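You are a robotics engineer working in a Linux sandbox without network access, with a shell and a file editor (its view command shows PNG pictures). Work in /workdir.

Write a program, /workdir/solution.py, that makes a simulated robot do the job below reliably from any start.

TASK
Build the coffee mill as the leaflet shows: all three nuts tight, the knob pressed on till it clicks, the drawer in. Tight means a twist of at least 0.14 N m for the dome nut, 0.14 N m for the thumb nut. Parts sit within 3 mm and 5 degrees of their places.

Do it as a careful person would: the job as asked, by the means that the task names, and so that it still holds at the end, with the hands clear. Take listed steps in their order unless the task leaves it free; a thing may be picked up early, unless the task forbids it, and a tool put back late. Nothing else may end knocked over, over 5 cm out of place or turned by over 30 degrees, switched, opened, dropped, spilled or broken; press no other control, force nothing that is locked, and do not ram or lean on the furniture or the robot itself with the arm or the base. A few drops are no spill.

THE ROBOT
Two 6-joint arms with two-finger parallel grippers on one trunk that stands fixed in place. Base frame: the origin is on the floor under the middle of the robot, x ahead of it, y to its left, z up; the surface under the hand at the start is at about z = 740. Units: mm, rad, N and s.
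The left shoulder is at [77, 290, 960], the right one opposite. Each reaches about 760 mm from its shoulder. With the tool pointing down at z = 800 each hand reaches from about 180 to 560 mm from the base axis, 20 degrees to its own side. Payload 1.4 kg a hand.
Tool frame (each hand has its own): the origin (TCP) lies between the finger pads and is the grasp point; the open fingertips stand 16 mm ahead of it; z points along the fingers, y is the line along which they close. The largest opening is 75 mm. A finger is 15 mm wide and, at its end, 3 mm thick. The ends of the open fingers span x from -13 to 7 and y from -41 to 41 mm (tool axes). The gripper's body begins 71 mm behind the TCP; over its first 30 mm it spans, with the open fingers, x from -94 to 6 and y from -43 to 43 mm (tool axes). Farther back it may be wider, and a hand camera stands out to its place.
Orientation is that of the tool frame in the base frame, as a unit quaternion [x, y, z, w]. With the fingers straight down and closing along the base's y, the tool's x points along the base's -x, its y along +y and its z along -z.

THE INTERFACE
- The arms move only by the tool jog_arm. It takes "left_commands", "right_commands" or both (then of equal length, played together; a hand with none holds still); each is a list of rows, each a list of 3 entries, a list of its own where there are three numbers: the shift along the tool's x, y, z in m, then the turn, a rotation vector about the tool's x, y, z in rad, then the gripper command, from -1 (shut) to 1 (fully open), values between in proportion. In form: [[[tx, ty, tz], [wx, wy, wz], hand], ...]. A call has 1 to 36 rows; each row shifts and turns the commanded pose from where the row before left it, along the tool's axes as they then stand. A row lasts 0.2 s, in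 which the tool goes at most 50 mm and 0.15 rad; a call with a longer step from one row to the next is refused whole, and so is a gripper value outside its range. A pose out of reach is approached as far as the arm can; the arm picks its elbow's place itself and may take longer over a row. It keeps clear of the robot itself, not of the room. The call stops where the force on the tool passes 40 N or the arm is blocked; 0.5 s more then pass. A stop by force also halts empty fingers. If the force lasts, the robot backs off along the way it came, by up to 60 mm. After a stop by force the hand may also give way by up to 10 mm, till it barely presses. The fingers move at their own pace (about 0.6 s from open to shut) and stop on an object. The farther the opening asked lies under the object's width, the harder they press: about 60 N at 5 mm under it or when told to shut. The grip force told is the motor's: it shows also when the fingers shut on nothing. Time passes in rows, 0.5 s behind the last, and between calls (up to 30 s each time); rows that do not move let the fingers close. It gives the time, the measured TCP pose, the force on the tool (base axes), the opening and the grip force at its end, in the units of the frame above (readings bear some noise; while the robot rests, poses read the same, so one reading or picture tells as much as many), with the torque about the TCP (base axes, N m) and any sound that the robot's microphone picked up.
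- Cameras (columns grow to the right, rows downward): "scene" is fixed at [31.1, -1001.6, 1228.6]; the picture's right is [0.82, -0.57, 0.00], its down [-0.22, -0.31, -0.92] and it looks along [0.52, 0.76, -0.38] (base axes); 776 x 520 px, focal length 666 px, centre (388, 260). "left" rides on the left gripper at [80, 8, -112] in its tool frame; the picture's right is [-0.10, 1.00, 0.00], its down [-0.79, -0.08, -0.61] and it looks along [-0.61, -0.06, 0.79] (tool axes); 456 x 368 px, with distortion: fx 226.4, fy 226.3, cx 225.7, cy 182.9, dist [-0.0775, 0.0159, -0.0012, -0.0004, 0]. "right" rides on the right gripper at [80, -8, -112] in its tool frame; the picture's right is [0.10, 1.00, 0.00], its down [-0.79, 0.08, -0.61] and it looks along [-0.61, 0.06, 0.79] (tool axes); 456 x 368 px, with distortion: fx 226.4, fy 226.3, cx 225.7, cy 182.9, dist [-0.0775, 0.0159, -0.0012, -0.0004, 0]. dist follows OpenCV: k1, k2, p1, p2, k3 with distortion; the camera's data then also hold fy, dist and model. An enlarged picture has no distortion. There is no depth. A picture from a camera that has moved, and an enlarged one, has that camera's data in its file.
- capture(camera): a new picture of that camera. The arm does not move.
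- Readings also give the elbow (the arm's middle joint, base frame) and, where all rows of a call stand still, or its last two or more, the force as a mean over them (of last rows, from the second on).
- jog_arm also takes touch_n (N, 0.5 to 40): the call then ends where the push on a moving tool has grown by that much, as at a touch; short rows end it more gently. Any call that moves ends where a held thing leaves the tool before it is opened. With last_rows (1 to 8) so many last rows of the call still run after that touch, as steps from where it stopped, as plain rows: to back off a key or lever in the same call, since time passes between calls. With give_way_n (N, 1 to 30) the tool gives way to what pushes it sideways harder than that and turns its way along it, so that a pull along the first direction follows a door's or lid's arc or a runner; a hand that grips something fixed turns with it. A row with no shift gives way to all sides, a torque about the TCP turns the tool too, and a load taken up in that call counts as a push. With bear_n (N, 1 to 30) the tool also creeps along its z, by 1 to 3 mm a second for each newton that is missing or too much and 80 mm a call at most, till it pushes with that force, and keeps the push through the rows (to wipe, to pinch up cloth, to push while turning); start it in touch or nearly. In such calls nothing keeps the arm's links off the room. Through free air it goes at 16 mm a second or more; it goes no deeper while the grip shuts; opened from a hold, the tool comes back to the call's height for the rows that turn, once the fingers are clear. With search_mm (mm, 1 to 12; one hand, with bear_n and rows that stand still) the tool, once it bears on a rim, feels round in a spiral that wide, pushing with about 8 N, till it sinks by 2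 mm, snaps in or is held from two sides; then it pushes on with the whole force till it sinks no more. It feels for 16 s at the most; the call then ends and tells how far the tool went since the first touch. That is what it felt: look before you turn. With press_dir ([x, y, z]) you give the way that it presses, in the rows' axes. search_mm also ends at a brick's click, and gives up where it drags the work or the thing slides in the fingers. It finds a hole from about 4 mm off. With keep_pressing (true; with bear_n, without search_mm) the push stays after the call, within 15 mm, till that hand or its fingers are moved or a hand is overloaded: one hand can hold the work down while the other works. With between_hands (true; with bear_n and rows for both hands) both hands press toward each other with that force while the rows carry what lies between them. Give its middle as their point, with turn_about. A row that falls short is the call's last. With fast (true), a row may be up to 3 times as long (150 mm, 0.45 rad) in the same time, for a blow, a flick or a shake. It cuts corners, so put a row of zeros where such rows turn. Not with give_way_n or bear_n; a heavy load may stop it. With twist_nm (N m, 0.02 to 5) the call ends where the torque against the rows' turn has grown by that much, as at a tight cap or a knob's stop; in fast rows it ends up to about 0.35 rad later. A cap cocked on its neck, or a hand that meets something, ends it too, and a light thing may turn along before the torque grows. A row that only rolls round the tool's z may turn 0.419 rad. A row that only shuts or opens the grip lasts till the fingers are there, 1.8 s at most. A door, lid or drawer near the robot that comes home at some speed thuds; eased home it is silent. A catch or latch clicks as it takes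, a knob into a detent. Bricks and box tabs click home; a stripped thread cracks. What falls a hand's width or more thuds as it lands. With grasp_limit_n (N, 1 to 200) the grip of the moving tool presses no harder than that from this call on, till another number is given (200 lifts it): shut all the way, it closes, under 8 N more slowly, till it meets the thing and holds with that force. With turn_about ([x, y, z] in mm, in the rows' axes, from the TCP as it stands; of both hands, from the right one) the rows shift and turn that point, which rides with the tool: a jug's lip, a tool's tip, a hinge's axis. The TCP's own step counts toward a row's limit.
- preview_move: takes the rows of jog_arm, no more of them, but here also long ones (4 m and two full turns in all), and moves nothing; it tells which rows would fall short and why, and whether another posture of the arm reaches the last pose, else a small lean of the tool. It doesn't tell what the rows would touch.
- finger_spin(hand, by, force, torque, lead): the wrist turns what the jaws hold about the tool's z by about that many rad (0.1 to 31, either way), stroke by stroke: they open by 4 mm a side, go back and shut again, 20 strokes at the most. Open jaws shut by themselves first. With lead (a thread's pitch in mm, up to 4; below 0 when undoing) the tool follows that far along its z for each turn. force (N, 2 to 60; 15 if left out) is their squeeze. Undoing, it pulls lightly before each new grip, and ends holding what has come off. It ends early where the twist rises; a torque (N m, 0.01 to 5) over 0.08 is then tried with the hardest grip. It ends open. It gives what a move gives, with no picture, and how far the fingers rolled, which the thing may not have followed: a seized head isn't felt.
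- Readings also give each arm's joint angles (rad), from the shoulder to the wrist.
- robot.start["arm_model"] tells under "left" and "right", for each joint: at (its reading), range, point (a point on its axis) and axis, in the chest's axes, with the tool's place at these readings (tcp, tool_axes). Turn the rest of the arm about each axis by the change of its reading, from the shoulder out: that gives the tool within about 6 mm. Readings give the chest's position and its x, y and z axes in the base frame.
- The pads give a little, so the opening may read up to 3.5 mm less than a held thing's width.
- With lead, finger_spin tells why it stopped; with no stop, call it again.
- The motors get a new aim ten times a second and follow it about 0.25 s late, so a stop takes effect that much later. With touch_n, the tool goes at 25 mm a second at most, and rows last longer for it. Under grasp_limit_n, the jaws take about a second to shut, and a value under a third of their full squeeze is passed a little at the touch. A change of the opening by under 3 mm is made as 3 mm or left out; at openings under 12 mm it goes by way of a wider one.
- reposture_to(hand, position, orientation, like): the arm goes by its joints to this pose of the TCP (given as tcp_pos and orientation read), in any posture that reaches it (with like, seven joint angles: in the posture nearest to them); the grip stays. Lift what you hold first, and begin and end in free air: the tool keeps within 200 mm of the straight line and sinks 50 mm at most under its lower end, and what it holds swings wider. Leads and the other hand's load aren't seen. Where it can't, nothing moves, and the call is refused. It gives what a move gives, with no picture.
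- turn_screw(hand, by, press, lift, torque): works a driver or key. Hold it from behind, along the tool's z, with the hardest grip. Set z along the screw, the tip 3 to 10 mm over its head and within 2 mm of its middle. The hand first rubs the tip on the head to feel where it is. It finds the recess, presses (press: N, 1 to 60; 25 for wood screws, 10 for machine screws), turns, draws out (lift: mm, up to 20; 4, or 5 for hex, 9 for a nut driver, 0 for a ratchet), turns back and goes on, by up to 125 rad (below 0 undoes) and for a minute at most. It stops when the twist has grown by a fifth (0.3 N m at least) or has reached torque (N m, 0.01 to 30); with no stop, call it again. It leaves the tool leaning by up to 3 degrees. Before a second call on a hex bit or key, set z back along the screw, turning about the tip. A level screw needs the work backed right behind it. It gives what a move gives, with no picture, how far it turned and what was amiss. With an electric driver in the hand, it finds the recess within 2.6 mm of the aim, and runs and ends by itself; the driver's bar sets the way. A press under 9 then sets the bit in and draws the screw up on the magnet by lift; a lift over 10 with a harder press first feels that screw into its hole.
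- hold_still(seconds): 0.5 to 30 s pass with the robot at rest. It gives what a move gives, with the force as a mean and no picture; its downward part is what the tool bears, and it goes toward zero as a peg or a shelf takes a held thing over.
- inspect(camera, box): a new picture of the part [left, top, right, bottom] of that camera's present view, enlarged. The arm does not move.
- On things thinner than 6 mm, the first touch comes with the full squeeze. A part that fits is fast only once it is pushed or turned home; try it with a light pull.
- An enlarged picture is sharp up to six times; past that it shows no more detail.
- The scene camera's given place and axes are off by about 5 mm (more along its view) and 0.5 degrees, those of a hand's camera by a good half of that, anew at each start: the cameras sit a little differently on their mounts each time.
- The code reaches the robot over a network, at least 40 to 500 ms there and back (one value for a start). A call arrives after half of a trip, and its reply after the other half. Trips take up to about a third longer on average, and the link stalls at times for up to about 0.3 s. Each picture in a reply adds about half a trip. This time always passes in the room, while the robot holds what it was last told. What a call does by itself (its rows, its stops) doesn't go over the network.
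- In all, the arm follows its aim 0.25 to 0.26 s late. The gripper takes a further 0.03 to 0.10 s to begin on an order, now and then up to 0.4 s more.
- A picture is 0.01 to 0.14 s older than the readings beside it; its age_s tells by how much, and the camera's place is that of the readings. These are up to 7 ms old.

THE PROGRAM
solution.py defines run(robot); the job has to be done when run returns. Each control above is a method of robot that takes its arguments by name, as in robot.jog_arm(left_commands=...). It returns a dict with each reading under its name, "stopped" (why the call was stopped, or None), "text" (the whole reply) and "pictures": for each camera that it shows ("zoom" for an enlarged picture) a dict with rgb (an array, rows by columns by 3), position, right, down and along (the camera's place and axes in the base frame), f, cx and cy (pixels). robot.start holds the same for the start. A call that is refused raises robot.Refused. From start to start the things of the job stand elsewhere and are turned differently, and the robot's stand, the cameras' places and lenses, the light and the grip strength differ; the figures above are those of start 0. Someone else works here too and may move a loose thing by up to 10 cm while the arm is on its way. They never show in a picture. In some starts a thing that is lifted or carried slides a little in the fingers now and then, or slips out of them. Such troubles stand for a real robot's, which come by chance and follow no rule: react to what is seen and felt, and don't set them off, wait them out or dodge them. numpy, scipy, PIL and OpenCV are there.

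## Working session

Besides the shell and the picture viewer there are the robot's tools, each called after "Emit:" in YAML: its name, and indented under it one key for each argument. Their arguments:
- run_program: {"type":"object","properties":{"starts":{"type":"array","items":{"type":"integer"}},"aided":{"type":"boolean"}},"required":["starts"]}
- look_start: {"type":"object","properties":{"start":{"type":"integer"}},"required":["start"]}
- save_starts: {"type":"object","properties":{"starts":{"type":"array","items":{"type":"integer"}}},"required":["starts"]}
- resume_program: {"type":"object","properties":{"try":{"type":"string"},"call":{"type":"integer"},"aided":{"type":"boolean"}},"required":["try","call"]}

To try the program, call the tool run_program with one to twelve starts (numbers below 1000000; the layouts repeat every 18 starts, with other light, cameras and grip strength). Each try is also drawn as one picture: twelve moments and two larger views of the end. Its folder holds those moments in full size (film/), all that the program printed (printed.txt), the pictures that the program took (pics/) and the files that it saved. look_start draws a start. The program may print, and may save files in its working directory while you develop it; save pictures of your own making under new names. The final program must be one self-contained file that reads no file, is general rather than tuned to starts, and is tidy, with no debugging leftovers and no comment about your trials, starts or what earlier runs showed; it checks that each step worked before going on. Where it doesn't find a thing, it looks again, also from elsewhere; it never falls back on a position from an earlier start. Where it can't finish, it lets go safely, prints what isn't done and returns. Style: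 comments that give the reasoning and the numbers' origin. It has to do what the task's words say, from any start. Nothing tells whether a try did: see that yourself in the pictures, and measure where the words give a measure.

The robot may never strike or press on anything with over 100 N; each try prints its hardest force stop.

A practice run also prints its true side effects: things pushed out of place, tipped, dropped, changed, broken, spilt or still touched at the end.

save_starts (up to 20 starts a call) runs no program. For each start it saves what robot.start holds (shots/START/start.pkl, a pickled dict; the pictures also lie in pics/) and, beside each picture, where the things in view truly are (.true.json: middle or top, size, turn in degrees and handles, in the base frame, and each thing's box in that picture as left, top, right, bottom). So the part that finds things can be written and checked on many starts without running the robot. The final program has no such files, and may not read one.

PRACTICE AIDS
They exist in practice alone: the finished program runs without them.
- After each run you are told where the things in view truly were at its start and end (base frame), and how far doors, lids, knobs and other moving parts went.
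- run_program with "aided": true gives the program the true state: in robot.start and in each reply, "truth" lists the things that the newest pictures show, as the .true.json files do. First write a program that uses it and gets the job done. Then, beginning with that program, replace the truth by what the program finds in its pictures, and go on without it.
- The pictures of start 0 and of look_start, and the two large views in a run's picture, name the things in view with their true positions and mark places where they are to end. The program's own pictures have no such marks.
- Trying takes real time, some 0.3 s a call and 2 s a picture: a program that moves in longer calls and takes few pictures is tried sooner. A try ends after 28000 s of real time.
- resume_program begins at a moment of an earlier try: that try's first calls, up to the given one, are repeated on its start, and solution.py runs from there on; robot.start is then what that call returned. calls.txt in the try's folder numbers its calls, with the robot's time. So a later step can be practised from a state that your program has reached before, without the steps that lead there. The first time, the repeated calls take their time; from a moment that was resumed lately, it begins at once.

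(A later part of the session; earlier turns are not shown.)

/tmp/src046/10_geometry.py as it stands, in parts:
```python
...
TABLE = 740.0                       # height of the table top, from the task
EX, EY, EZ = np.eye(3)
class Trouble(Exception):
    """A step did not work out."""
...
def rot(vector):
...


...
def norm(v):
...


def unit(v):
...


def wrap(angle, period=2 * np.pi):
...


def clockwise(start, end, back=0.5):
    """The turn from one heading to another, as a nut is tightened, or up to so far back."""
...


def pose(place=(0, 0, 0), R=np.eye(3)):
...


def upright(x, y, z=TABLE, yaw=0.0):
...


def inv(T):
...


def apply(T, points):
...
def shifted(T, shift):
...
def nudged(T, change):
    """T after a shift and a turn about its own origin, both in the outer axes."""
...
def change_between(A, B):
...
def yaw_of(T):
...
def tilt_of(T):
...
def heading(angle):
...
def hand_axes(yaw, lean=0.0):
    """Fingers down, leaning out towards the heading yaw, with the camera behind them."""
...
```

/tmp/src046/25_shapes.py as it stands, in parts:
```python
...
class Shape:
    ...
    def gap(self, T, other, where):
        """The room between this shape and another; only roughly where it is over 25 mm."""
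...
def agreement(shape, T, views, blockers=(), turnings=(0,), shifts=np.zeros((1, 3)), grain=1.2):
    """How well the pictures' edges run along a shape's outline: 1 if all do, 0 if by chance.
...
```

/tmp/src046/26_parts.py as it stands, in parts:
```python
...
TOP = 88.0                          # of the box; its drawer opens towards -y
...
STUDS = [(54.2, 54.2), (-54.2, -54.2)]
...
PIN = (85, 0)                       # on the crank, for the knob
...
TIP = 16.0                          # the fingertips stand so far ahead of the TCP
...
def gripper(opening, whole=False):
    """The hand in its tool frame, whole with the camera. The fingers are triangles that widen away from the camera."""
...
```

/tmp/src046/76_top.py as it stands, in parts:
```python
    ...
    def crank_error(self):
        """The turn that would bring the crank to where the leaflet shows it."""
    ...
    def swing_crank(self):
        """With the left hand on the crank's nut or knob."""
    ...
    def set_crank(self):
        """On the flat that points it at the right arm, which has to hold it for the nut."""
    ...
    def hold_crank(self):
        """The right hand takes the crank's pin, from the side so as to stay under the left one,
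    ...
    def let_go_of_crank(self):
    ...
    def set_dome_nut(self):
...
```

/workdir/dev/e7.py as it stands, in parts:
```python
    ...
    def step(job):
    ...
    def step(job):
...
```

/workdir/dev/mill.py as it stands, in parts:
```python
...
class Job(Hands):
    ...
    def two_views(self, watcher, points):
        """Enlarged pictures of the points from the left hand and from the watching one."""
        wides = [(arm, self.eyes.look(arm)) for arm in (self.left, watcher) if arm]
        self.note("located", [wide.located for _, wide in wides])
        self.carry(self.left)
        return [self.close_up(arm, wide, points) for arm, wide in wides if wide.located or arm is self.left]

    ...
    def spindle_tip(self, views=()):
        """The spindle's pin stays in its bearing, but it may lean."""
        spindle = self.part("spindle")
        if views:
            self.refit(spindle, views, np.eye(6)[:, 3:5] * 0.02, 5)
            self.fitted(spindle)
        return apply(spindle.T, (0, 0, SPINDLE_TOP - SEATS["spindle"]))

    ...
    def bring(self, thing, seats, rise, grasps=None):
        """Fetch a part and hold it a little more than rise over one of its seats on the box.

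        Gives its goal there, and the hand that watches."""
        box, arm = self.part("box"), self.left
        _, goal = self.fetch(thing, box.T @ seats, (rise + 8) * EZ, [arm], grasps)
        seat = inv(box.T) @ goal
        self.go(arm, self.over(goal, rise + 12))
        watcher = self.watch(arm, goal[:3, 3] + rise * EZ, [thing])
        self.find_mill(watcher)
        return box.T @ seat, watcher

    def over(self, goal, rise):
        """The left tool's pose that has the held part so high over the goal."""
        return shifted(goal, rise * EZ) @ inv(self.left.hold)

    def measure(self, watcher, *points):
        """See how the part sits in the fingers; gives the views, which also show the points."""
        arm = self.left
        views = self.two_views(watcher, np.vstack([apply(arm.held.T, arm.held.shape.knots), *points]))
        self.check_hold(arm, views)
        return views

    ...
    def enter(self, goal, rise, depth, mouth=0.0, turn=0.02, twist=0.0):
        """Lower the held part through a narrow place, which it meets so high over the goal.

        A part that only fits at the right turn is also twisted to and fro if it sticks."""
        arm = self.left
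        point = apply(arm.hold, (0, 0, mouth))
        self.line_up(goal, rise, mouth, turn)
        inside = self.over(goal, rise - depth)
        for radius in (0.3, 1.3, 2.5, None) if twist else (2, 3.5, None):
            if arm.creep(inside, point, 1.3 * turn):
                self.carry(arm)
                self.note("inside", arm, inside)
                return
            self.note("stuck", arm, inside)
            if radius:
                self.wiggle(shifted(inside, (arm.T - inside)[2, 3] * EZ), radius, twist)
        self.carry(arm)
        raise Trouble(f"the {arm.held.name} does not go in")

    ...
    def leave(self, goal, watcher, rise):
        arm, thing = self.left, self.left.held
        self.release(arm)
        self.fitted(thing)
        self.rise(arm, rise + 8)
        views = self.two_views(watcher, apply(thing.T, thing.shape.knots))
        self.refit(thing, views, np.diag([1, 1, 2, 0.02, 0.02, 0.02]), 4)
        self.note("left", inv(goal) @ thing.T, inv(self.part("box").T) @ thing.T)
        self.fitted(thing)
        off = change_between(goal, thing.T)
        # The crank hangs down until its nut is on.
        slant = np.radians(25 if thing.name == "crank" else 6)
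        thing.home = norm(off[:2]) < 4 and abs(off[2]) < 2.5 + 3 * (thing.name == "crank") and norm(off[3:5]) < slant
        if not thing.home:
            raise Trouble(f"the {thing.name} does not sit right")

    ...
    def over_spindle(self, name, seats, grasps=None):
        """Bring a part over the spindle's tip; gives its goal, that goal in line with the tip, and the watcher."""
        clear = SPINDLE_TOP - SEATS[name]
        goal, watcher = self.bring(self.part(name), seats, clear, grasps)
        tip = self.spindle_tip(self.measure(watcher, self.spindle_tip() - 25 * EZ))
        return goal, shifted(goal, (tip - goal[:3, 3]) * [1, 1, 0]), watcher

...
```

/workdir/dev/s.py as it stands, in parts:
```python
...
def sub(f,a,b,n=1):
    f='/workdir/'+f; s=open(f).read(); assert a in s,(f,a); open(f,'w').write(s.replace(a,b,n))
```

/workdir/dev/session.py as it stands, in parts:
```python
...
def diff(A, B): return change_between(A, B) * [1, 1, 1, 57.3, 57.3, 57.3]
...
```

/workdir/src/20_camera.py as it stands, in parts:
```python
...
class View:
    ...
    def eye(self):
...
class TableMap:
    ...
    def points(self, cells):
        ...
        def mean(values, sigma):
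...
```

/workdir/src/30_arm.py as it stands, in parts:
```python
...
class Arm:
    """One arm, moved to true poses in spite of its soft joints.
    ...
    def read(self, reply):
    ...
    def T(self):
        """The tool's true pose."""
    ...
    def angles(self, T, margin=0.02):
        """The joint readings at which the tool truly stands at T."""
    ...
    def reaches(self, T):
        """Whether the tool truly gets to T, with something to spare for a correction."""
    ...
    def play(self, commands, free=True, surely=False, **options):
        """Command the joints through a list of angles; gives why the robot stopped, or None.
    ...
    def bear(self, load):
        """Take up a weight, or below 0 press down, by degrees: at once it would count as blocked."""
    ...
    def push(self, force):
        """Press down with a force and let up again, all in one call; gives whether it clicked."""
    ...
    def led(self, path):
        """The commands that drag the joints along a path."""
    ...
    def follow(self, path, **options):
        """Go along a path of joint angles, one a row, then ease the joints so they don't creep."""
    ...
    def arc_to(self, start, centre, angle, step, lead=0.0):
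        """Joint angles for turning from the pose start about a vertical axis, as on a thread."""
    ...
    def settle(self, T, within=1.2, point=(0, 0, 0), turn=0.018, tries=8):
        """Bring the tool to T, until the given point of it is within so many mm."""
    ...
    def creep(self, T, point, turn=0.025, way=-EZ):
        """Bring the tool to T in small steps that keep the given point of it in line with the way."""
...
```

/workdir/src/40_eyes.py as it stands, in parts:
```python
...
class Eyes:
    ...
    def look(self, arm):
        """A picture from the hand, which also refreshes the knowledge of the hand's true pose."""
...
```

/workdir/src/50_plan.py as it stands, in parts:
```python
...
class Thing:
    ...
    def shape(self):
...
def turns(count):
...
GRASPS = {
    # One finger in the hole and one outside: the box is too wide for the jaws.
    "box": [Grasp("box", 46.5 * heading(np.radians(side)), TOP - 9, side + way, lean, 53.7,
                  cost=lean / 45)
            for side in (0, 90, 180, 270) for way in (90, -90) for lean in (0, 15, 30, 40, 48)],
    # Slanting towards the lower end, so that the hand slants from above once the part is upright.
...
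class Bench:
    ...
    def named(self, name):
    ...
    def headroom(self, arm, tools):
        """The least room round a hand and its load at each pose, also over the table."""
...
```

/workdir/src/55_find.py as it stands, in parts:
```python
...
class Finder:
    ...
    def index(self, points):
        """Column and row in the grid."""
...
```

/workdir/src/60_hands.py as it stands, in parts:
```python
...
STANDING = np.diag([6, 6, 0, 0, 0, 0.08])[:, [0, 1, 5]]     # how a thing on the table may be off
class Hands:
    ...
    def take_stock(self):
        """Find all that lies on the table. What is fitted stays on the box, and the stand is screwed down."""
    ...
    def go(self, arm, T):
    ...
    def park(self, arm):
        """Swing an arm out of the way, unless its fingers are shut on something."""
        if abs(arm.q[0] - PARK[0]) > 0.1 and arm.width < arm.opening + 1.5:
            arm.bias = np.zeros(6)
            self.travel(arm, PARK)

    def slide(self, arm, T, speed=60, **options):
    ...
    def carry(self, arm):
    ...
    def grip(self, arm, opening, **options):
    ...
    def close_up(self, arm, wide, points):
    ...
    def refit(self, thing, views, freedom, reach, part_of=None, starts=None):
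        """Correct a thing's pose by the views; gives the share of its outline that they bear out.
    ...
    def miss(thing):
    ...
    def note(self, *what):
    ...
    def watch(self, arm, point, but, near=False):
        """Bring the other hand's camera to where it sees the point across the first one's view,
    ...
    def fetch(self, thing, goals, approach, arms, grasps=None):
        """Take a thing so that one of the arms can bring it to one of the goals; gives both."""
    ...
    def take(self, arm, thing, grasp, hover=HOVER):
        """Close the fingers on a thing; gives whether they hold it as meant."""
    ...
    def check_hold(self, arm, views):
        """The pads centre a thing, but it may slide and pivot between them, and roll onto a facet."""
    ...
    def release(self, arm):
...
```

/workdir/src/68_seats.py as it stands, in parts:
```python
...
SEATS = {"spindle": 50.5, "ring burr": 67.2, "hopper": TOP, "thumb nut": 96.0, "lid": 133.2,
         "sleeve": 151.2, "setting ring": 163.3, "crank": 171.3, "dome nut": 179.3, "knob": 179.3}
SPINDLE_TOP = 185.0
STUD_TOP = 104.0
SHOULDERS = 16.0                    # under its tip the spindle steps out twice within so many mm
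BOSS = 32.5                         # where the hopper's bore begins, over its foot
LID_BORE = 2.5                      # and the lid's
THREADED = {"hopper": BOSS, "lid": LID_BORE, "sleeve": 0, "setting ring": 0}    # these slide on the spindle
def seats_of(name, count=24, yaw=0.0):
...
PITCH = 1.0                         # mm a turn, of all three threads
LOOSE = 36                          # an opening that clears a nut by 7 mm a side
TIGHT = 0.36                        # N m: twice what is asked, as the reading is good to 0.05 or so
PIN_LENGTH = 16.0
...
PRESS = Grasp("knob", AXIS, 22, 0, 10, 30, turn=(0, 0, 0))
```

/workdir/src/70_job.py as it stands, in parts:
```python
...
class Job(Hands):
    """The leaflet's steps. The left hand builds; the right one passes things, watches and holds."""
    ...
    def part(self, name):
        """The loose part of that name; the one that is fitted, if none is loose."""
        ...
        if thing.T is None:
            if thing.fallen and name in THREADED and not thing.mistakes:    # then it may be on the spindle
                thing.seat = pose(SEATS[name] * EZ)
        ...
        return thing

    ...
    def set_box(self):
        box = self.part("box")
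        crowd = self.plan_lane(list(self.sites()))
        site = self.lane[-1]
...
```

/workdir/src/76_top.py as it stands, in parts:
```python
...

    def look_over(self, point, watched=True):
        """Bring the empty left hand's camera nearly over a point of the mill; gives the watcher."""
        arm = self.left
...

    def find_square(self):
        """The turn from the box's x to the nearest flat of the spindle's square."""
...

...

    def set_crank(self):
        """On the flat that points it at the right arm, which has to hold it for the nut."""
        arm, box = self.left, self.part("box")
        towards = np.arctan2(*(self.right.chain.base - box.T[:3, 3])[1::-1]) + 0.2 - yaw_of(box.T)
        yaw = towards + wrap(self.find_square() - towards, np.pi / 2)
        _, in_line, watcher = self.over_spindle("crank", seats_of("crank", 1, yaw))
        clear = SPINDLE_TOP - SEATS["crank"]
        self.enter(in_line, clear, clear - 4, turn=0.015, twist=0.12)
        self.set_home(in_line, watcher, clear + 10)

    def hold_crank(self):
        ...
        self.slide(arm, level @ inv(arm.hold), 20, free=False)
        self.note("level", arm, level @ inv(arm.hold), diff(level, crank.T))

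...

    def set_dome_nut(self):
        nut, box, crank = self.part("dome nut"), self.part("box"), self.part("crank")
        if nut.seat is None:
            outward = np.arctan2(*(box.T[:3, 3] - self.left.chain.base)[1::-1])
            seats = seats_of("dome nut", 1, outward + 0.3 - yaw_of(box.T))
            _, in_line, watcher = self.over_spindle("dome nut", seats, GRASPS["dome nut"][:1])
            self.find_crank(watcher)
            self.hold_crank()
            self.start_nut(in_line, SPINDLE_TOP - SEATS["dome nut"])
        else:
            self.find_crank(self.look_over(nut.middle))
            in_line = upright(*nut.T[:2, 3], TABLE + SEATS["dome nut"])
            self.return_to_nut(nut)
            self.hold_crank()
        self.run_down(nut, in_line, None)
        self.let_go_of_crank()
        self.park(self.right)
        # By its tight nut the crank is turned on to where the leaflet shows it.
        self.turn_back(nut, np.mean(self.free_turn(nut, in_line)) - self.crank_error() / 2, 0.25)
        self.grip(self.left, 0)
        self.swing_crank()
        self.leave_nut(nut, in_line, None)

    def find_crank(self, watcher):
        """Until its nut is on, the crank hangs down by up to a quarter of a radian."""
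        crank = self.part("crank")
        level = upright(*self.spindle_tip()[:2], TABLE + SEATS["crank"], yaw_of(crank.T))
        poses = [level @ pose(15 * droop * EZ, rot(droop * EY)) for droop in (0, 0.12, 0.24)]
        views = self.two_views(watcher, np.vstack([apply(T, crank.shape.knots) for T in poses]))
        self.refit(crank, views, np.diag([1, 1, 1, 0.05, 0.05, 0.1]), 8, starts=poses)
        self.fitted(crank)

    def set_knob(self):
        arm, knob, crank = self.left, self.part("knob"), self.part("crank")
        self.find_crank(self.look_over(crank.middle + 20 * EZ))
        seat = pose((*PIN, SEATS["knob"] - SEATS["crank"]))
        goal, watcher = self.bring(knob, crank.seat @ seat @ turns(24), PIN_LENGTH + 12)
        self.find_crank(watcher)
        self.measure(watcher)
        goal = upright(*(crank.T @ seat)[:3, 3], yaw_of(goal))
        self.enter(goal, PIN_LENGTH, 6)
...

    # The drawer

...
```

```bash
cd /workdir; cat > /tmp/p3.py <<'E'
import sys; sys.path.insert(0,'dev')
from s import sub
sub('src/60_hands.py',"and arm.width < arm.opening + 1.5:","and not (arm.opening == 0 and arm.width > 1):")
sub('src/70_job.py','''            if thing.fallen and name in THREADED and not thing.mistakes:    # then it may be on the spindle''','''            if thing.fallen and name in ("ring burr", *THREADED):       # then it may be on the spindle''')
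E
python /tmp/p3.py
cat > src/72_mill.py <<'E'

    # Measuring the mill

    def two_views(self, watcher, points):
        """Enlarged pictures of the points from the left hand and from the watching one."""
        wides = [(arm, self.eyes.look(arm)) for arm in (self.left, watcher) if arm]
        self.note("located", [wide.located for _, wide in wides])
        self.carry(self.left)
        return [self.close_up(arm, wide, points) for arm, wide in wides if wide.located or arm is self.left]

    def find_mill(self, watcher):
        box = self.part("box")
        if self.refit(box, self.two_views(watcher, apply(box.T, box.shape.knots)), STANDING, 6) < 0.25:
            self.miss(box)
        for thing in self.bench.things:
            if thing.seat is not None:
                thing.T = box.T @ thing.seat

    def look_over(self, point, watched=True):
        """Bring the empty left hand's camera nearly over a point of the mill; gives the watcher."""
        arm = self.left
        outward = np.arctan2(*(point - arm.chain.base)[1::-1])
        arm.opening = Arm.OPEN
        tools = [pose(point + 35 * heading(outward) + rise * EZ, hand_axes(outward, lean))
                 for rise in (40, 70, 100, 130) for lean in (0, 0.1, 0.2, 0.3, 0.45)]
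        # So high up, the wrist can't always bend straight down.
        self.go(arm, next((T for T in tools if arm.reaches(T) and min(self.bench.headroom(arm, [T])) > 10), tools[-1]))
        watcher = self.watch(arm, point, []) if watched else None
        self.find_mill(watcher)
        return watcher

    def fitted(self, thing):
        thing.seat = inv(self.part("box").T) @ thing.T

    def spindle_tip(self, views=()):
        """The spindle's pin stays in its bearing, but it may lean."""
        spindle = self.part("spindle")
        if views:
            self.refit(spindle, views, np.eye(6)[:, 3:5] * 0.02, 5)
            self.fitted(spindle)
        return apply(spindle.T, (0, 0, SPINDLE_TOP - SEATS["spindle"]))

    def sits_right(self, thing, watcher):
        """See whether a part that was left on the mill is where it belongs."""
        box, name = self.part("box"), thing.name
        place = apply(self.part("crank").T, (*PIN, 0)) if name == "knob" else box.T[:3, 3]
        askew = wrap(yaw_of(thing.T) - yaw_of(box.T) - np.pi / 4, np.pi) if name == "hopper" else 0
        goal = upright(*place[:2], TABLE + SEATS[name], yaw_of(thing.T) - askew)
        if name == "crank":
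            self.find_crank(watcher)
        else:
            starts = [thing.T] + [shifted(goal, rise * EZ) for rise in (0, 8, 16)]
            views = self.two_views(watcher, np.vstack([apply(T, thing.shape.knots) for T in starts]))
            if self.refit(thing, views, np.diag([1, 1, 2, 0.02, 0.02, 0.02]), 4, starts=starts) < 0.3:
                self.miss(thing)
        self.fitted(thing)
        off = change_between(goal, thing.T)
        self.note("left", inv(goal) @ thing.T, thing.seat)
        # The crank hangs down until its nut is on, and the knob stands proud until it has clicked.
        high, slant = {"crank": (5.5, 25), "knob": (6, 10)}.get(name, (2.5, 6))
        thing.home = norm(off[:2]) < 4 and abs(off[2]) < high and norm(off[3:5]) < np.radians(slant)
        return thing.home

    def see_to(self, name, put_on):
        """Put a part on, unless it is on already and sits right."""
        thing = self.part(name)
        if thing.seat is None or not self.sits_right(thing, self.look_over(thing.middle)):
            put_on(name)

    # Fitting a part

    def bring(self, thing, seats, rise, grasps=None):
        """Fetch a part and hold it a little more than rise over one of its seats on the box.

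        Gives its goal there, and the hand that watches."""
        box, arm = self.part("box"), self.left
        _, goal = self.fetch(thing, box.T @ seats, (rise + 8) * EZ, [arm], grasps)
        seat = inv(box.T) @ goal
        self.go(arm, self.over(goal, rise + 12))
        watcher = self.watch(arm, goal[:3, 3] + rise * EZ, [thing])
        self.find_mill(watcher)
        return box.T @ seat, watcher

    def over(self, goal, rise):
        """The left tool's pose that has the held part so high over the goal."""
        return shifted(goal, rise * EZ) @ inv(self.left.hold)

    def measure(self, watcher, *points):
        """See how the part sits in the fingers; gives the views, which also show the points."""
        arm = self.left
        views = self.two_views(watcher, np.vstack([apply(arm.held.T, arm.held.shape.knots), *points]))
        self.check_hold(arm, views)
        return views

    def line_up(self, goal, rise, mouth=0.0, turn=0.02):
        arm = self.left
        self.slide(arm, self.over(goal, rise + 5), 40, free=False)
        self.eyes.look(arm)
        arm.settle(self.over(goal, rise + 2.5), 0.7, apply(arm.hold, (0, 0, mouth)), turn)
        self.note("before", arm, self.over(goal, rise))

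    def enter(self, goal, watcher, rise, depth, mouth=0.0, turn=0.02, twist=0.0):
        """Lower the held part through a narrow place, which it meets so high over the goal.

        Where it sticks, a light push may let a chamfer guide it. Else it is lifted a little and
        tried again round about; one that only fits at the right turn also turned by steps of twist."""
        arm = self.left
        self.line_up(goal, rise, mouth, turn)
        for k in range(12):
            aim = nudged(goal, np.r_[0.6 * np.sqrt(max(k - 1, 0)) * heading(2.4 * k), twist * (k // 2) * (-1) ** k * EZ])
            if k % 3 == 1:
                self.measure(watcher)
            point, inside = apply(arm.hold, (0, 0, mouth)), self.over(aim, rise - depth)
            if k:
                arm.settle(shifted(inside, ((arm.T - inside)[2, 3] + 3) * EZ), 0.6, point, turn)
            if not arm.creep(inside, point, 1.3 * turn) and not twist:
                arm.bear(arm.load - 4)
                arm.bear(arm.load + 4)
            self.carry(arm)
            if (apply(arm.T, point) - apply(inside, point))[2] < 1.2:
                return self.note("inside", arm, inside, k)
            self.note("stuck", arm, inside)
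        raise Trouble(f"the {arm.held.name} does not go in")

    def set_home(self, goal, watcher, clear, *narrow, **how):
        """Lower the held part through its last narrow place and press it onto its seat. Then leave
        it there, rise clear of the mill, and see that it sits right."""
        arm, thing, weight = self.left, self.left.held, self.left.load
        for _ in range(2):
            self.enter(goal, watcher, *narrow, **how)
            self.slide(arm, self.over(goal, 0), 30, free=False)
            arm.bear(-4)
            self.note("pressed", arm, self.over(goal, 0))
            self.measure(watcher)
            self.note("seat", inv(goal) @ thing.T)
            if thing.T[2, 3] - goal[2, 3] < (6 if thing.name == "knob" else 2):
                break
            arm.bear(weight)
        self.release(arm)
        self.fitted(thing)
        self.rise(arm, clear + 8)
        if not self.sits_right(thing, watcher):
            raise Trouble(f"the {thing.name} does not sit right")

    def set_spindle(self, name):
        clear = TOP - SEATS[name] + 5
        goal, watcher = self.bring(self.part(name), seats_of(name), clear)
        self.measure(watcher)
        self.set_home(goal, watcher, clear + 12, 7, 5)      # the pin is 7 mm long

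    def over_spindle(self, name, seats, grasps=None):
        """Bring a part over the spindle's tip; gives its goal, that goal in line with the tip, and the watcher."""
        clear = SPINDLE_TOP - SEATS[name]
        goal, watcher = self.bring(self.part(name), seats, clear, grasps)
        tip = self.spindle_tip(self.measure(watcher, self.spindle_tip() - 25 * EZ))
        return goal, shifted(goal, (tip - goal[:3, 3]) * [1, 1, 0]), watcher

    def set_burr(self, name):
        goal, in_line, watcher = self.over_spindle(name, seats_of(name))
        clear = SPINDLE_TOP - SEATS[name]
        self.slide(self.left, self.over(in_line, clear + 5))
        self.slide(self.left, self.over(in_line, clear - 35))
        self.set_home(goal, watcher, clear, TOP - SEATS[name], 5)

    def set_hopper(self, name):
        goal, in_line, watcher = self.over_spindle(name, seats_of(name, 2, np.pi / 4))
        clear, box = SPINDLE_TOP - SEATS[name], self.part("box")
        self.enter(in_line, watcher, clear - BOSS, SHOULDERS, BOSS)
        # Its holes leave the studs 0.7 mm all round, so both are measured again from close by.
        self.slide(self.left, self.over(goal, STUD_TOP - TOP + 10), 40, free=False)
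        seat = inv(box.T) @ goal
        self.find_mill(watcher)
        self.measure(watcher)
        self.set_home(box.T @ seat, watcher, clear, STUD_TOP - TOP, 4, turn=0.007, twist=0.008)

    def set_lid(self, name):
        _, in_line, watcher = self.over_spindle(name, seats_of(name))
        clear = SPINDLE_TOP - SEATS[name]
        self.slide(self.left, self.over(in_line, clear + 5))
        # Its bore is wide for the spindle, but narrow for the hopper's boss, on which the sleeve sits.
        self.set_home(in_line, watcher, clear, SEATS["sleeve"] - SEATS[name] - LID_BORE, 6, LID_BORE)

    def slip_on(self, name):
        _, in_line, watcher = self.over_spindle(name, seats_of(name))
        clear = SPINDLE_TOP - SEATS[name]
        self.set_home(in_line, watcher, clear, clear, SHOULDERS)
E
cat > src/74_nuts.py <<'E'

    # The nuts

    def free_turn(self, nut, seat):
        """The first and last heading of the longest stroke that the left hand can give a nut."""
        arm, grasp = self.left, GRASPS[nut.name][0]
        hand, solids = gripper(LOOSE, True), self.bench.solids([nut], arm)
        if self.right.held is None:     # then it will make way
            solids.pop()

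        def free(yaw):
            tools = [upright(*seat[:3, 3] + rise * EZ, yaw) @ grasp.T for rise in (2, 7)]
            return all(arm.reaches(T) and min(hand.gap(T, *solid) for solid in solids) > 2 for T in tools)

        outward = np.arctan2(*(seat[:3, 3] - arm.chain.base)[1::-1])
        runs = [list(run) for fits, run in groupby(outward + np.radians(range(120, -121, -5)), free) if fits]
        run = max(runs, key=len, default=[])
        if len(run) < 10:
            raise Trouble(f"there is no room to turn the {nut.name}")
        return run[0], run[-1]

    def stroke(self, nut, seat, last, step):
        """Grip the nut and turn it on to the heading last; gives whether it met resistance.

        Its height is reckoned from the turns, which is surer than a picture from one side."""
        arm = self.left
        centre, yaw = nut.T[:3, 3], yaw_of(arm.T @ arm.hold)
        start = upright(*centre, yaw) @ inv(arm.hold)
        path = arm.arc_to(start, centre, -clockwise(yaw, last), step, PITCH)
        commands = arm.led(path)
        # The joints' friction is taken up first, or it would pass for the nut's resistance.
        arm.opening = 0
        arm.play([arm.angles(start, 0.0) + 0.8 * (commands[0] - path[0])] * 3, False)
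        if not NUT_WIDTHS[0] < arm.width < NUT_WIDTHS[1]:
            raise Trouble(f"the fingers have missed the {nut.name}")
        stopped = arm.play([*commands, commands[-1]], False, fast=True, twist_nm=0.12)
        turned = clockwise(yaw, yaw_of(arm.T @ arm.hold))
        nut.T = upright(*centre[:2], max(centre[2] - PITCH * turned / (2 * np.pi), seat[2, 3]), yaw - turned)
        self.note("stroke", arm, nut.T @ inv(arm.hold), arm.torque, np.degrees(turned))
        return stopped is not None

    def turn_back(self, nut, first, step):
        arm = self.left
        arm.opening = LOOSE
        arm.play([arm.q] * 2, False)
        arm.follow(arm.arc_to(nut.T @ inv(arm.hold), nut.T[:3, 3], clockwise(first, yaw_of(nut.T), 1.5), step), fast=True)
        nut.T = upright(*nut.T[:3, 3], first)
        self.note("back", arm, nut.T @ inv(arm.hold))

    def tighten(self, nut, last):
        """Turn on by degrees until the wrist feels the twist; False if the nut turns freely after all."""
        arm, free = self.left, 0
        while clockwise(yaw_of(nut.T), last) > 0.05 and free < 4:
            before = arm.angles(nut.T @ inv(arm.hold), 0.0)
            # Once the nut is hard down, the twist grows by 4 N m for each radian of the command.
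            nut.T = nut.T @ pose(R=rot(-EZ * np.clip((1.3 * TIGHT - arm.torque[2]) / 4, 0.03, 0.08)))
            q = arm.angles(nut.T @ inv(arm.hold), 0.0)
            arm.play([q + arm.band * np.clip((q - before) / 0.002, -1, 1)] * 2, False)
            self.note("twist", arm, nut.T @ inv(arm.hold), arm.torque)
            if arm.torque[2] > TIGHT:
                return True
            free += arm.torque[2] < 0.13
        return False

    def caught(self):
        """Whether the thread holds the nut against a light tug aside."""
        arm, start = self.left, self.left.T
        tug = 9 * start[:3, 1] + 3 * EZ
        self.slide(arm, shifted(start, tug), 30, free=False)
        self.note("tug", arm, start)
        return (arm.T - start)[:3, 3] @ unit(tug) < 4.5

    def start_nut(self, seat, clear):
        """Set the held nut on the tip of its thread, which is so long, and turn it till it catches."""
        arm, nut = self.left, self.left.held
        first, last = self.free_turn(nut, seat)
        for k in range(6):
            aim = upright(*seat[:3, 3] + 0.8 * np.sqrt(k) * heading(2.4 * k), first - 0.05)
            arm.follow(arm.arc_to(arm.T, nut.T[:3, 3], clockwise(first - 0.05, yaw_of(nut.T), 1.5), 0.12))
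            self.line_up(aim, clear)
            arm.creep(self.over(aim, clear - 0.5), arm.hold[:3, 3])
            self.note("on tip", arm, self.over(aim, clear))
            # Under a light push, and stirred a little, its chamfer finds the tip.
            tool = arm.T
            arm.bear(-3)
            arm.follow([arm.angles(shifted(tool, 1.2 * heading(angle) * (angle < 6.5)), 0.0)
                        for angle in np.arange(0, 8, 0.7)], free=False)
            self.carry(arm)
            self.note("wiggled", arm, self.over(aim, clear))
            nut.T, arm.held = shifted(aim, (clear - 1.2) * EZ), None
            self.fitted(nut)
            self.stroke(nut, seat, last, 0.12)
            arm.bear(0)
            if self.caught():
                return
            nut.seat, arm.held = None, nut
            self.rise(arm, 10)
        raise Trouble(f"the {nut.name} does not catch its thread")

    def run_down(self, nut, seat):
        """Screw on a nut that has caught its thread; the left hand is round it."""
        arm = self.left
        arm.hold = inv(GRASPS[nut.name][0].T)
        first, last = self.free_turn(nut, seat)
        self.note("range", np.degrees([first, last]))
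        for count in range(int(9 * 2 * np.pi / (first - last))):    # the longest thread takes seven turns
            self.turn_back(nut, first, 0.25 if count else 0.12)
            if count % 4 == 0:
                self.eyes.look(arm)
            arm.settle(nut.T @ inv(arm.hold), 2.5, (0, 0, TIP), 0.035)
            for _ in range(3):
                met = clockwise(yaw_of(nut.T), last) > 0.4 and self.stroke(nut, seat, last, 0.25)
                self.fitted(nut)
                if met and self.tighten(nut, last):
                    return
        raise Trouble(f"the {nut.name} does not get tight")

    def find_nut(self, nut, seat, watcher):
        """See how high a nut stands on its thread."""
        starts = [nut.T] + [upright(*seat[:3, 3] + rise * EZ) for rise in (0, 3, 6)]
        views = self.two_views(watcher, np.vstack([apply(T, nut.shape.knots) for T in starts]))
        if self.refit(nut, views, np.eye(6)[:, :3] * [0.5, 0.5, 2], 3, starts=starts) < 0.3:
            self.miss(nut)
        self.note("nut", inv(seat) @ nut.T)
        self.fitted(nut)

    def return_to_nut(self, nut):
        """Bring the open left hand round a nut that is on its thread."""
        arm, grasp = self.left, GRASPS[nut.name][0]
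        nut.T = upright(*nut.T[:3, 3], np.mean(self.free_turn(nut, nut.T)))
        arm.opening = LOOSE
        self.go(arm, shifted(nut.T @ grasp.T, 25 * EZ))
        self.eyes.look(arm)
        arm.settle(shifted(nut.T @ grasp.T, 20 * EZ), 2.5)
        self.slide(arm, nut.T @ grasp.T, 25)

    def leave_nut(self, nut, seat, watcher):
        """The seat is given on the box, which the last twist may have shifted."""
        arm, box = self.left, self.part("box")
        arm.opening = LOOSE
        arm.play([arm.q] * 3, False)
        self.rise(arm, 35)
        self.find_mill(watcher)
        self.find_nut(nut, box.T @ seat, watcher)
        nut.home = (nut.seat - seat)[2, 3] < 2.2
        if not nut.home:
            raise Trouble(f"the {nut.name} is not down on its seat")

    def set_thumb_nut(self, stud):
        box, seat = self.part("box"), pose((*stud, SEATS["thumb nut"]))
        for nut in self.bench.named("thumb nut"):
            if nut.seat is not None and norm((nut.seat - seat)[:2, 3]) < 8:
                watcher = self.look_over(nut.middle + 50 * EZ, False)
                self.find_nut(nut, box.T @ seat, watcher)
                goal = upright(*nut.T[:2, 3], TABLE + SEATS["thumb nut"])
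                self.return_to_nut(nut)
                break
        else:
            nut, clear = self.part("thumb nut"), STUD_TOP - SEATS["thumb nut"]
            start = self.free_turn(nut, box.T @ seat)[0] - yaw_of(box.T)
            seats = np.array([seat @ upright(0, 0, 0, start - less) for less in (0.1, 0.3)])
            # From 20 mm over the stud, the hand's own camera still sees it under the nut.
            goal, watcher = self.bring(nut, seats, clear + 18, GRASPS["thumb nut"][:1])
            tip = Thing("stud", box.T @ pose((*stud, 0)))
            self.refit(tip, self.measure(watcher, apply(tip.T, tip.shape.knots)),
                       np.eye(6)[:, :3] * [1.5, 1.5, 0.3], 3, box)
            goal = shifted(goal, (tip.T - goal)[:3, 3] * [1, 1, 0])
            self.start_nut(goal, clear)
        self.run_down(nut, goal)
        self.leave_nut(nut, seat, watcher)
E
cat > /tmp/p4.py <<'E'
import sys; sys.path.insert(0,'dev')
from s import sub
sub('src/68_seats.py','''TIGHT = 0.36''','''NUT_WIDTHS = (17.0, 20.6)           # as the jaws read it, over flats or corners; the crank's hub is wider
TIGHT = 0.36''')
f='src/76_top.py'
a=open('/workdir/'+f).read()
i=a.index('    def look_over'); j=a.index('    def find_square')
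a=a[:i]+a[j:]
i=a.index('    def set_dome_nut'); j=a.index('    # The drawer')
a=a[:i]+'''    def set_dome_nut(self):
        nut, box, name = self.part("dome nut"), self.part("box"), "dome nut"
        if nut.seat is None:
            outward = np.arctan2(*(box.T[:3, 3] - self.left.chain.base)[1::-1])
            seats = seats_of(name, 1, outward + 0.3 - yaw_of(box.T))
            _, in_line, watcher = self.over_spindle(name, seats, GRASPS[name][:1])
            self.find_crank(watcher)
            self.hold_crank()
            self.start_nut(in_line, SPINDLE_TOP - SEATS[name])
        else:
            watcher = self.look_over(nut.middle)
            self.find_nut(nut, upright(*self.spindle_tip()[:2], TABLE + SEATS[name]), watcher)
            in_line = upright(*nut.T[:2, 3], TABLE + SEATS[name])
            self.find_crank(watcher)
            self.hold_crank()
            self.return_to_nut(nut)
        self.run_down(nut, in_line)
        self.let_go_of_crank()
        self.park(self.right)
        # By its tight nut the crank is turned on to where the leaflet shows it.
        self.turn_back(nut, np.mean(self.free_turn(nut, in_line)) - self.crank_error() / 2, 0.25)
        self.grip(self.left, 0)
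        self.swing_crank()
        self.left.opening = LOOSE
        self.left.play([self.left.q] * 3, False)
        self.rise(self.left, 35)
        watcher = self.look_over(nut.middle)
        self.find_nut(nut, box.T @ pose(SEATS[name] * EZ), watcher)
        self.find_crank(watcher)
        # A crank that still hangs is not clamped.
        nut.home = nut.seat[2, 3] < SEATS[name] + 2.2 and tilt_of(self.part("crank").T) < np.radians(3)
        if not nut.home:
            raise Trouble("the dome nut is not down on the crank")

    def find_crank(self, watcher):
        """Until its nut is on, the crank hangs down by up to a quarter of a radian; and it may have swung round."""
        crank = self.part("crank")
        level = upright(*self.spindle_tip()[:2], TABLE + SEATS["crank"], yaw_of(crank.T))
        droops = [pose(15 * droop * EZ, rot(droop * EY)) for droop in (0, 0.12, 0.24)]
        for count in (1, 90):
            poses = [level @ turn @ droop for turn in turns(count) for droop in droops]
            views = self.two_views(watcher, np.vstack([apply(T, crank.shape.knots) for T in poses]))
            poses.sort(key=lambda T: -agreement(crank.shape, T, views, grain=3).item())
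            if self.refit(crank, views, np.diag([1, 1, 1, 0.05, 0.05, 0.1]), 8, starts=poses[:5]) > 0.42:
                return self.fitted(crank)
        self.miss(crank)

    def set_knob(self, name):
        crank = self.part("crank")
        seat = pose((*PIN, SEATS[name] - SEATS["crank"]))
        goal, watcher = self.bring(self.part(name), crank.seat @ seat @ turns(24), PIN_LENGTH + 12)
        self.find_crank(watcher)
        self.measure(watcher)
        self.set_home(upright(*(crank.T @ seat)[:3, 3], yaw_of(goal)), watcher, 30, PIN_LENGTH, 6)

    def press_knob(self):
        """Take the knob from above and press it home."""
        arm, knob, crank = self.left, self.part("knob"), self.part("crank")
        self.see_to("knob", self.set_knob) if not (knob.home or self.clicked) else None
        outward = np.arctan2(*(knob.middle - arm.chain.base)[1::-1])
        knob.T = upright(*knob.T[:3, 3], outward)
        knob.home, knob.fallen = self.clicked, False
        if not self.take(arm, knob, PRESS, 27 * EZ):
            raise Trouble("the knob was missed")
        arm.load_point = apply(arm.hold, (0, 0, 28))
        for force in (12, 20, 28, 36, 45):
            if not self.clicked:
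                knob.home = self.clicked = arm.push(force)
                self.carry(arm)
                self.note("push", arm, knob.T @ PRESS.T, force, (inv(crank.T) @ knob.T)[:3, 3])
        if not self.clicked:
            raise Trouble("the knob does not click")
        self.swing_crank()
        self.release(arm)
        self.rise(arm, 38)
        self.fitted(knob)
        watcher = self.look_over(crank.middle + 35 * EZ)
        self.find_crank(watcher)
        self.note("crank", np.degrees(self.crank_error()))
        knob.T = crank.T @ pose((*PIN, SEATS["knob"] - SEATS["crank"]))
        self.fitted(knob)
        if abs(self.crank_error()) > np.radians(3.5):
            raise Trouble("the crank does not point as in the leaflet")

'''+a[j:]
open('/workdir/'+f,'w').write(a)
sub(f,'''        self.see_to("knob", self.set_knob) if not (knob.home or self.clicked) else None
''','''        if not knob.home:
            self.see_to("knob", self.set_knob)
''')
sub(f,"    def set_crank(self):","    def set_crank(self, name):")
sub(f,'''        arm, box = self.left, self.part("box")
        towards =''','''        box = self.part("box")
        towards =''')
sub(f,'''        _, in_line, watcher = self.over_spindle("crank", seats_of("crank", 1, yaw))
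        clear = SPINDLE_TOP - SEATS["crank"]
        self.enter(in_line, clear, clear - 4, turn=0.015, twist=0.12)
        self.set_home(in_line, watcher, clear + 10)
''','''        _, in_line, watcher = self.over_spindle(name, seats_of(name, 1, yaw))
        clear = SPINDLE_TOP - SEATS[name]
        self.set_home(in_line, watcher, clear + 10, clear, clear - 4, turn=0.015, twist=0.06)
''')
sub(f,'''        self.note("level", arm, level @ inv(arm.hold), diff(level, crank.T))''','''        self.note("level", arm, level @ inv(arm.hold))''')
E
python /tmp/p4.py
cat > src/80_run.py <<'E'

    # The whole

    def steps(self):
        """Each step as its name and what does it."""
        def part(name, put_on):
            return name, lambda: self.see_to(name, put_on)

        return [("box", self.set_box), part("spindle", self.set_spindle), part("ring burr", self.set_burr),
                part("hopper", self.set_hopper),
                ("first thumb nut", lambda: self.set_thumb_nut(STUDS[0])),
                ("second thumb nut", lambda: self.set_thumb_nut(STUDS[1])),
                part("lid", self.set_lid), part("sleeve", self.slip_on), part("setting ring", self.slip_on),
                part("crank", self.set_crank), ("dome nut", self.set_dome_nut), ("knob", self.press_knob),
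                ("drawer", self.set_drawer), ("closing of the drawer", self.shut_drawer)]

    def start_afresh(self):
        """With empty hands, and a new look at everything."""
        for move, arm in product((self.let_go, self.park), self.arms[::-1]):
            if self.bench.things:
                move(arm)
        self.take_stock()

    def attempt(self, step):
        """Gives whether the step has worked out, in a few tries."""
        for tries in range(6):
            try:
                if tries or not self.bench.things:
                    self.start_afresh()
                step()
                return True
            except (Trouble, self.robot.Refused, ValueError) as trouble:
                self.note("trouble")
                print(f"Trying again: {trouble}.")
        return False

    def retire(self):
        for move, arm in product((self.let_go, self.park), self.arms[::-1]):
            try:
                move(arm)
            except (Trouble, self.robot.Refused, ValueError) as trouble:
                print(f"While drawing the hands back: {trouble}.")


def run(robot):
    job = Job(robot)
    steps = job.steps()
    while steps and job.attempt(steps[0][1]):
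        del steps[0]
    job.retire()
    print("Not done: " + ", ".join(name for name, _ in steps) if steps else "The mill is built.")
E
sh dev/b.sh e8; grep -n "left\b.*knob\|knob" runs/039_start7/out.txt runs/03[5-8]_start7/out.txt | cut -c1-170 | tail -30
```

```text
runs/037_start7/out.txt:6:[1026 1539s] plan knob 4 5 relay (np.float64(2.95), 'right', 3, array([ 370.43, -263.91,  748.99,   78.95,   76.  ]), '->', array([313.61, -69.4
runs/037_start7/out.txt:7:[1030 1551s] refit knob 0.73 [-0.93 -0.44  0.   -0.   -0.    1.37] at [ 369.51 -264.36  748.99   80.31   76.  ] snap 5
runs/037_start7/out.txt:12:[1044 1572s] refit knob 0.57 [ 0.75 -1.89  0.    0.   -0.   -3.35] at [315.72 -71.44 748.99 120.36  76.  ] snap 6
runs/037_start7/out.txt:13:[1044 1572s] plan knob 10 5 direct (np.float64(1.79), 'left', 5, array([315.72, -71.44, 748.99, 116.65,  76.  ]), '->', array([269.38,  63.47, 
runs/037_start7/out.txt:14:[1049 1587s] refit knob 0.74 [ 1.51  1.16  0.   -0.    0.    0.59] at [317.23 -70.28 748.99 117.24  76.  ] snap 7
runs/037_start7/out.txt:23:[1072 1611s] refit knob 0.83 [ 0.38 -0.27 -1.57 -0.44 -1.24  0.02] at [268.49  66.61 952.19 110.29   1.56] snap 12
runs/037_start7/out.txt:28:[1096 1635s] refit knob 0.74 [-0.61 -1.09  0.28 -0.37 -0.77  1.81] at [269.16  63.77 920.01 111.91   1.23] snap 14
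runs/037_start7/out.txt:30:== checkpoint knob: call 1097 t=1637.5 cpu=9
runs/037_start7/out.txt:31:[1101 1649s] refit knob 0.73 [-0.64  0.12  0.    0.    0.   -1.3 ] at [268.52  63.89 920.01 -49.81   0.  ] snap 16
runs/037_start7/out.txt:39:[1119 1680s] refit knob 0.71 [ 0.68  0.33  0.28  0.05 -0.31 -0.31] at [265.07  79.53 918.62 -62.24   0.82] snap 17
```

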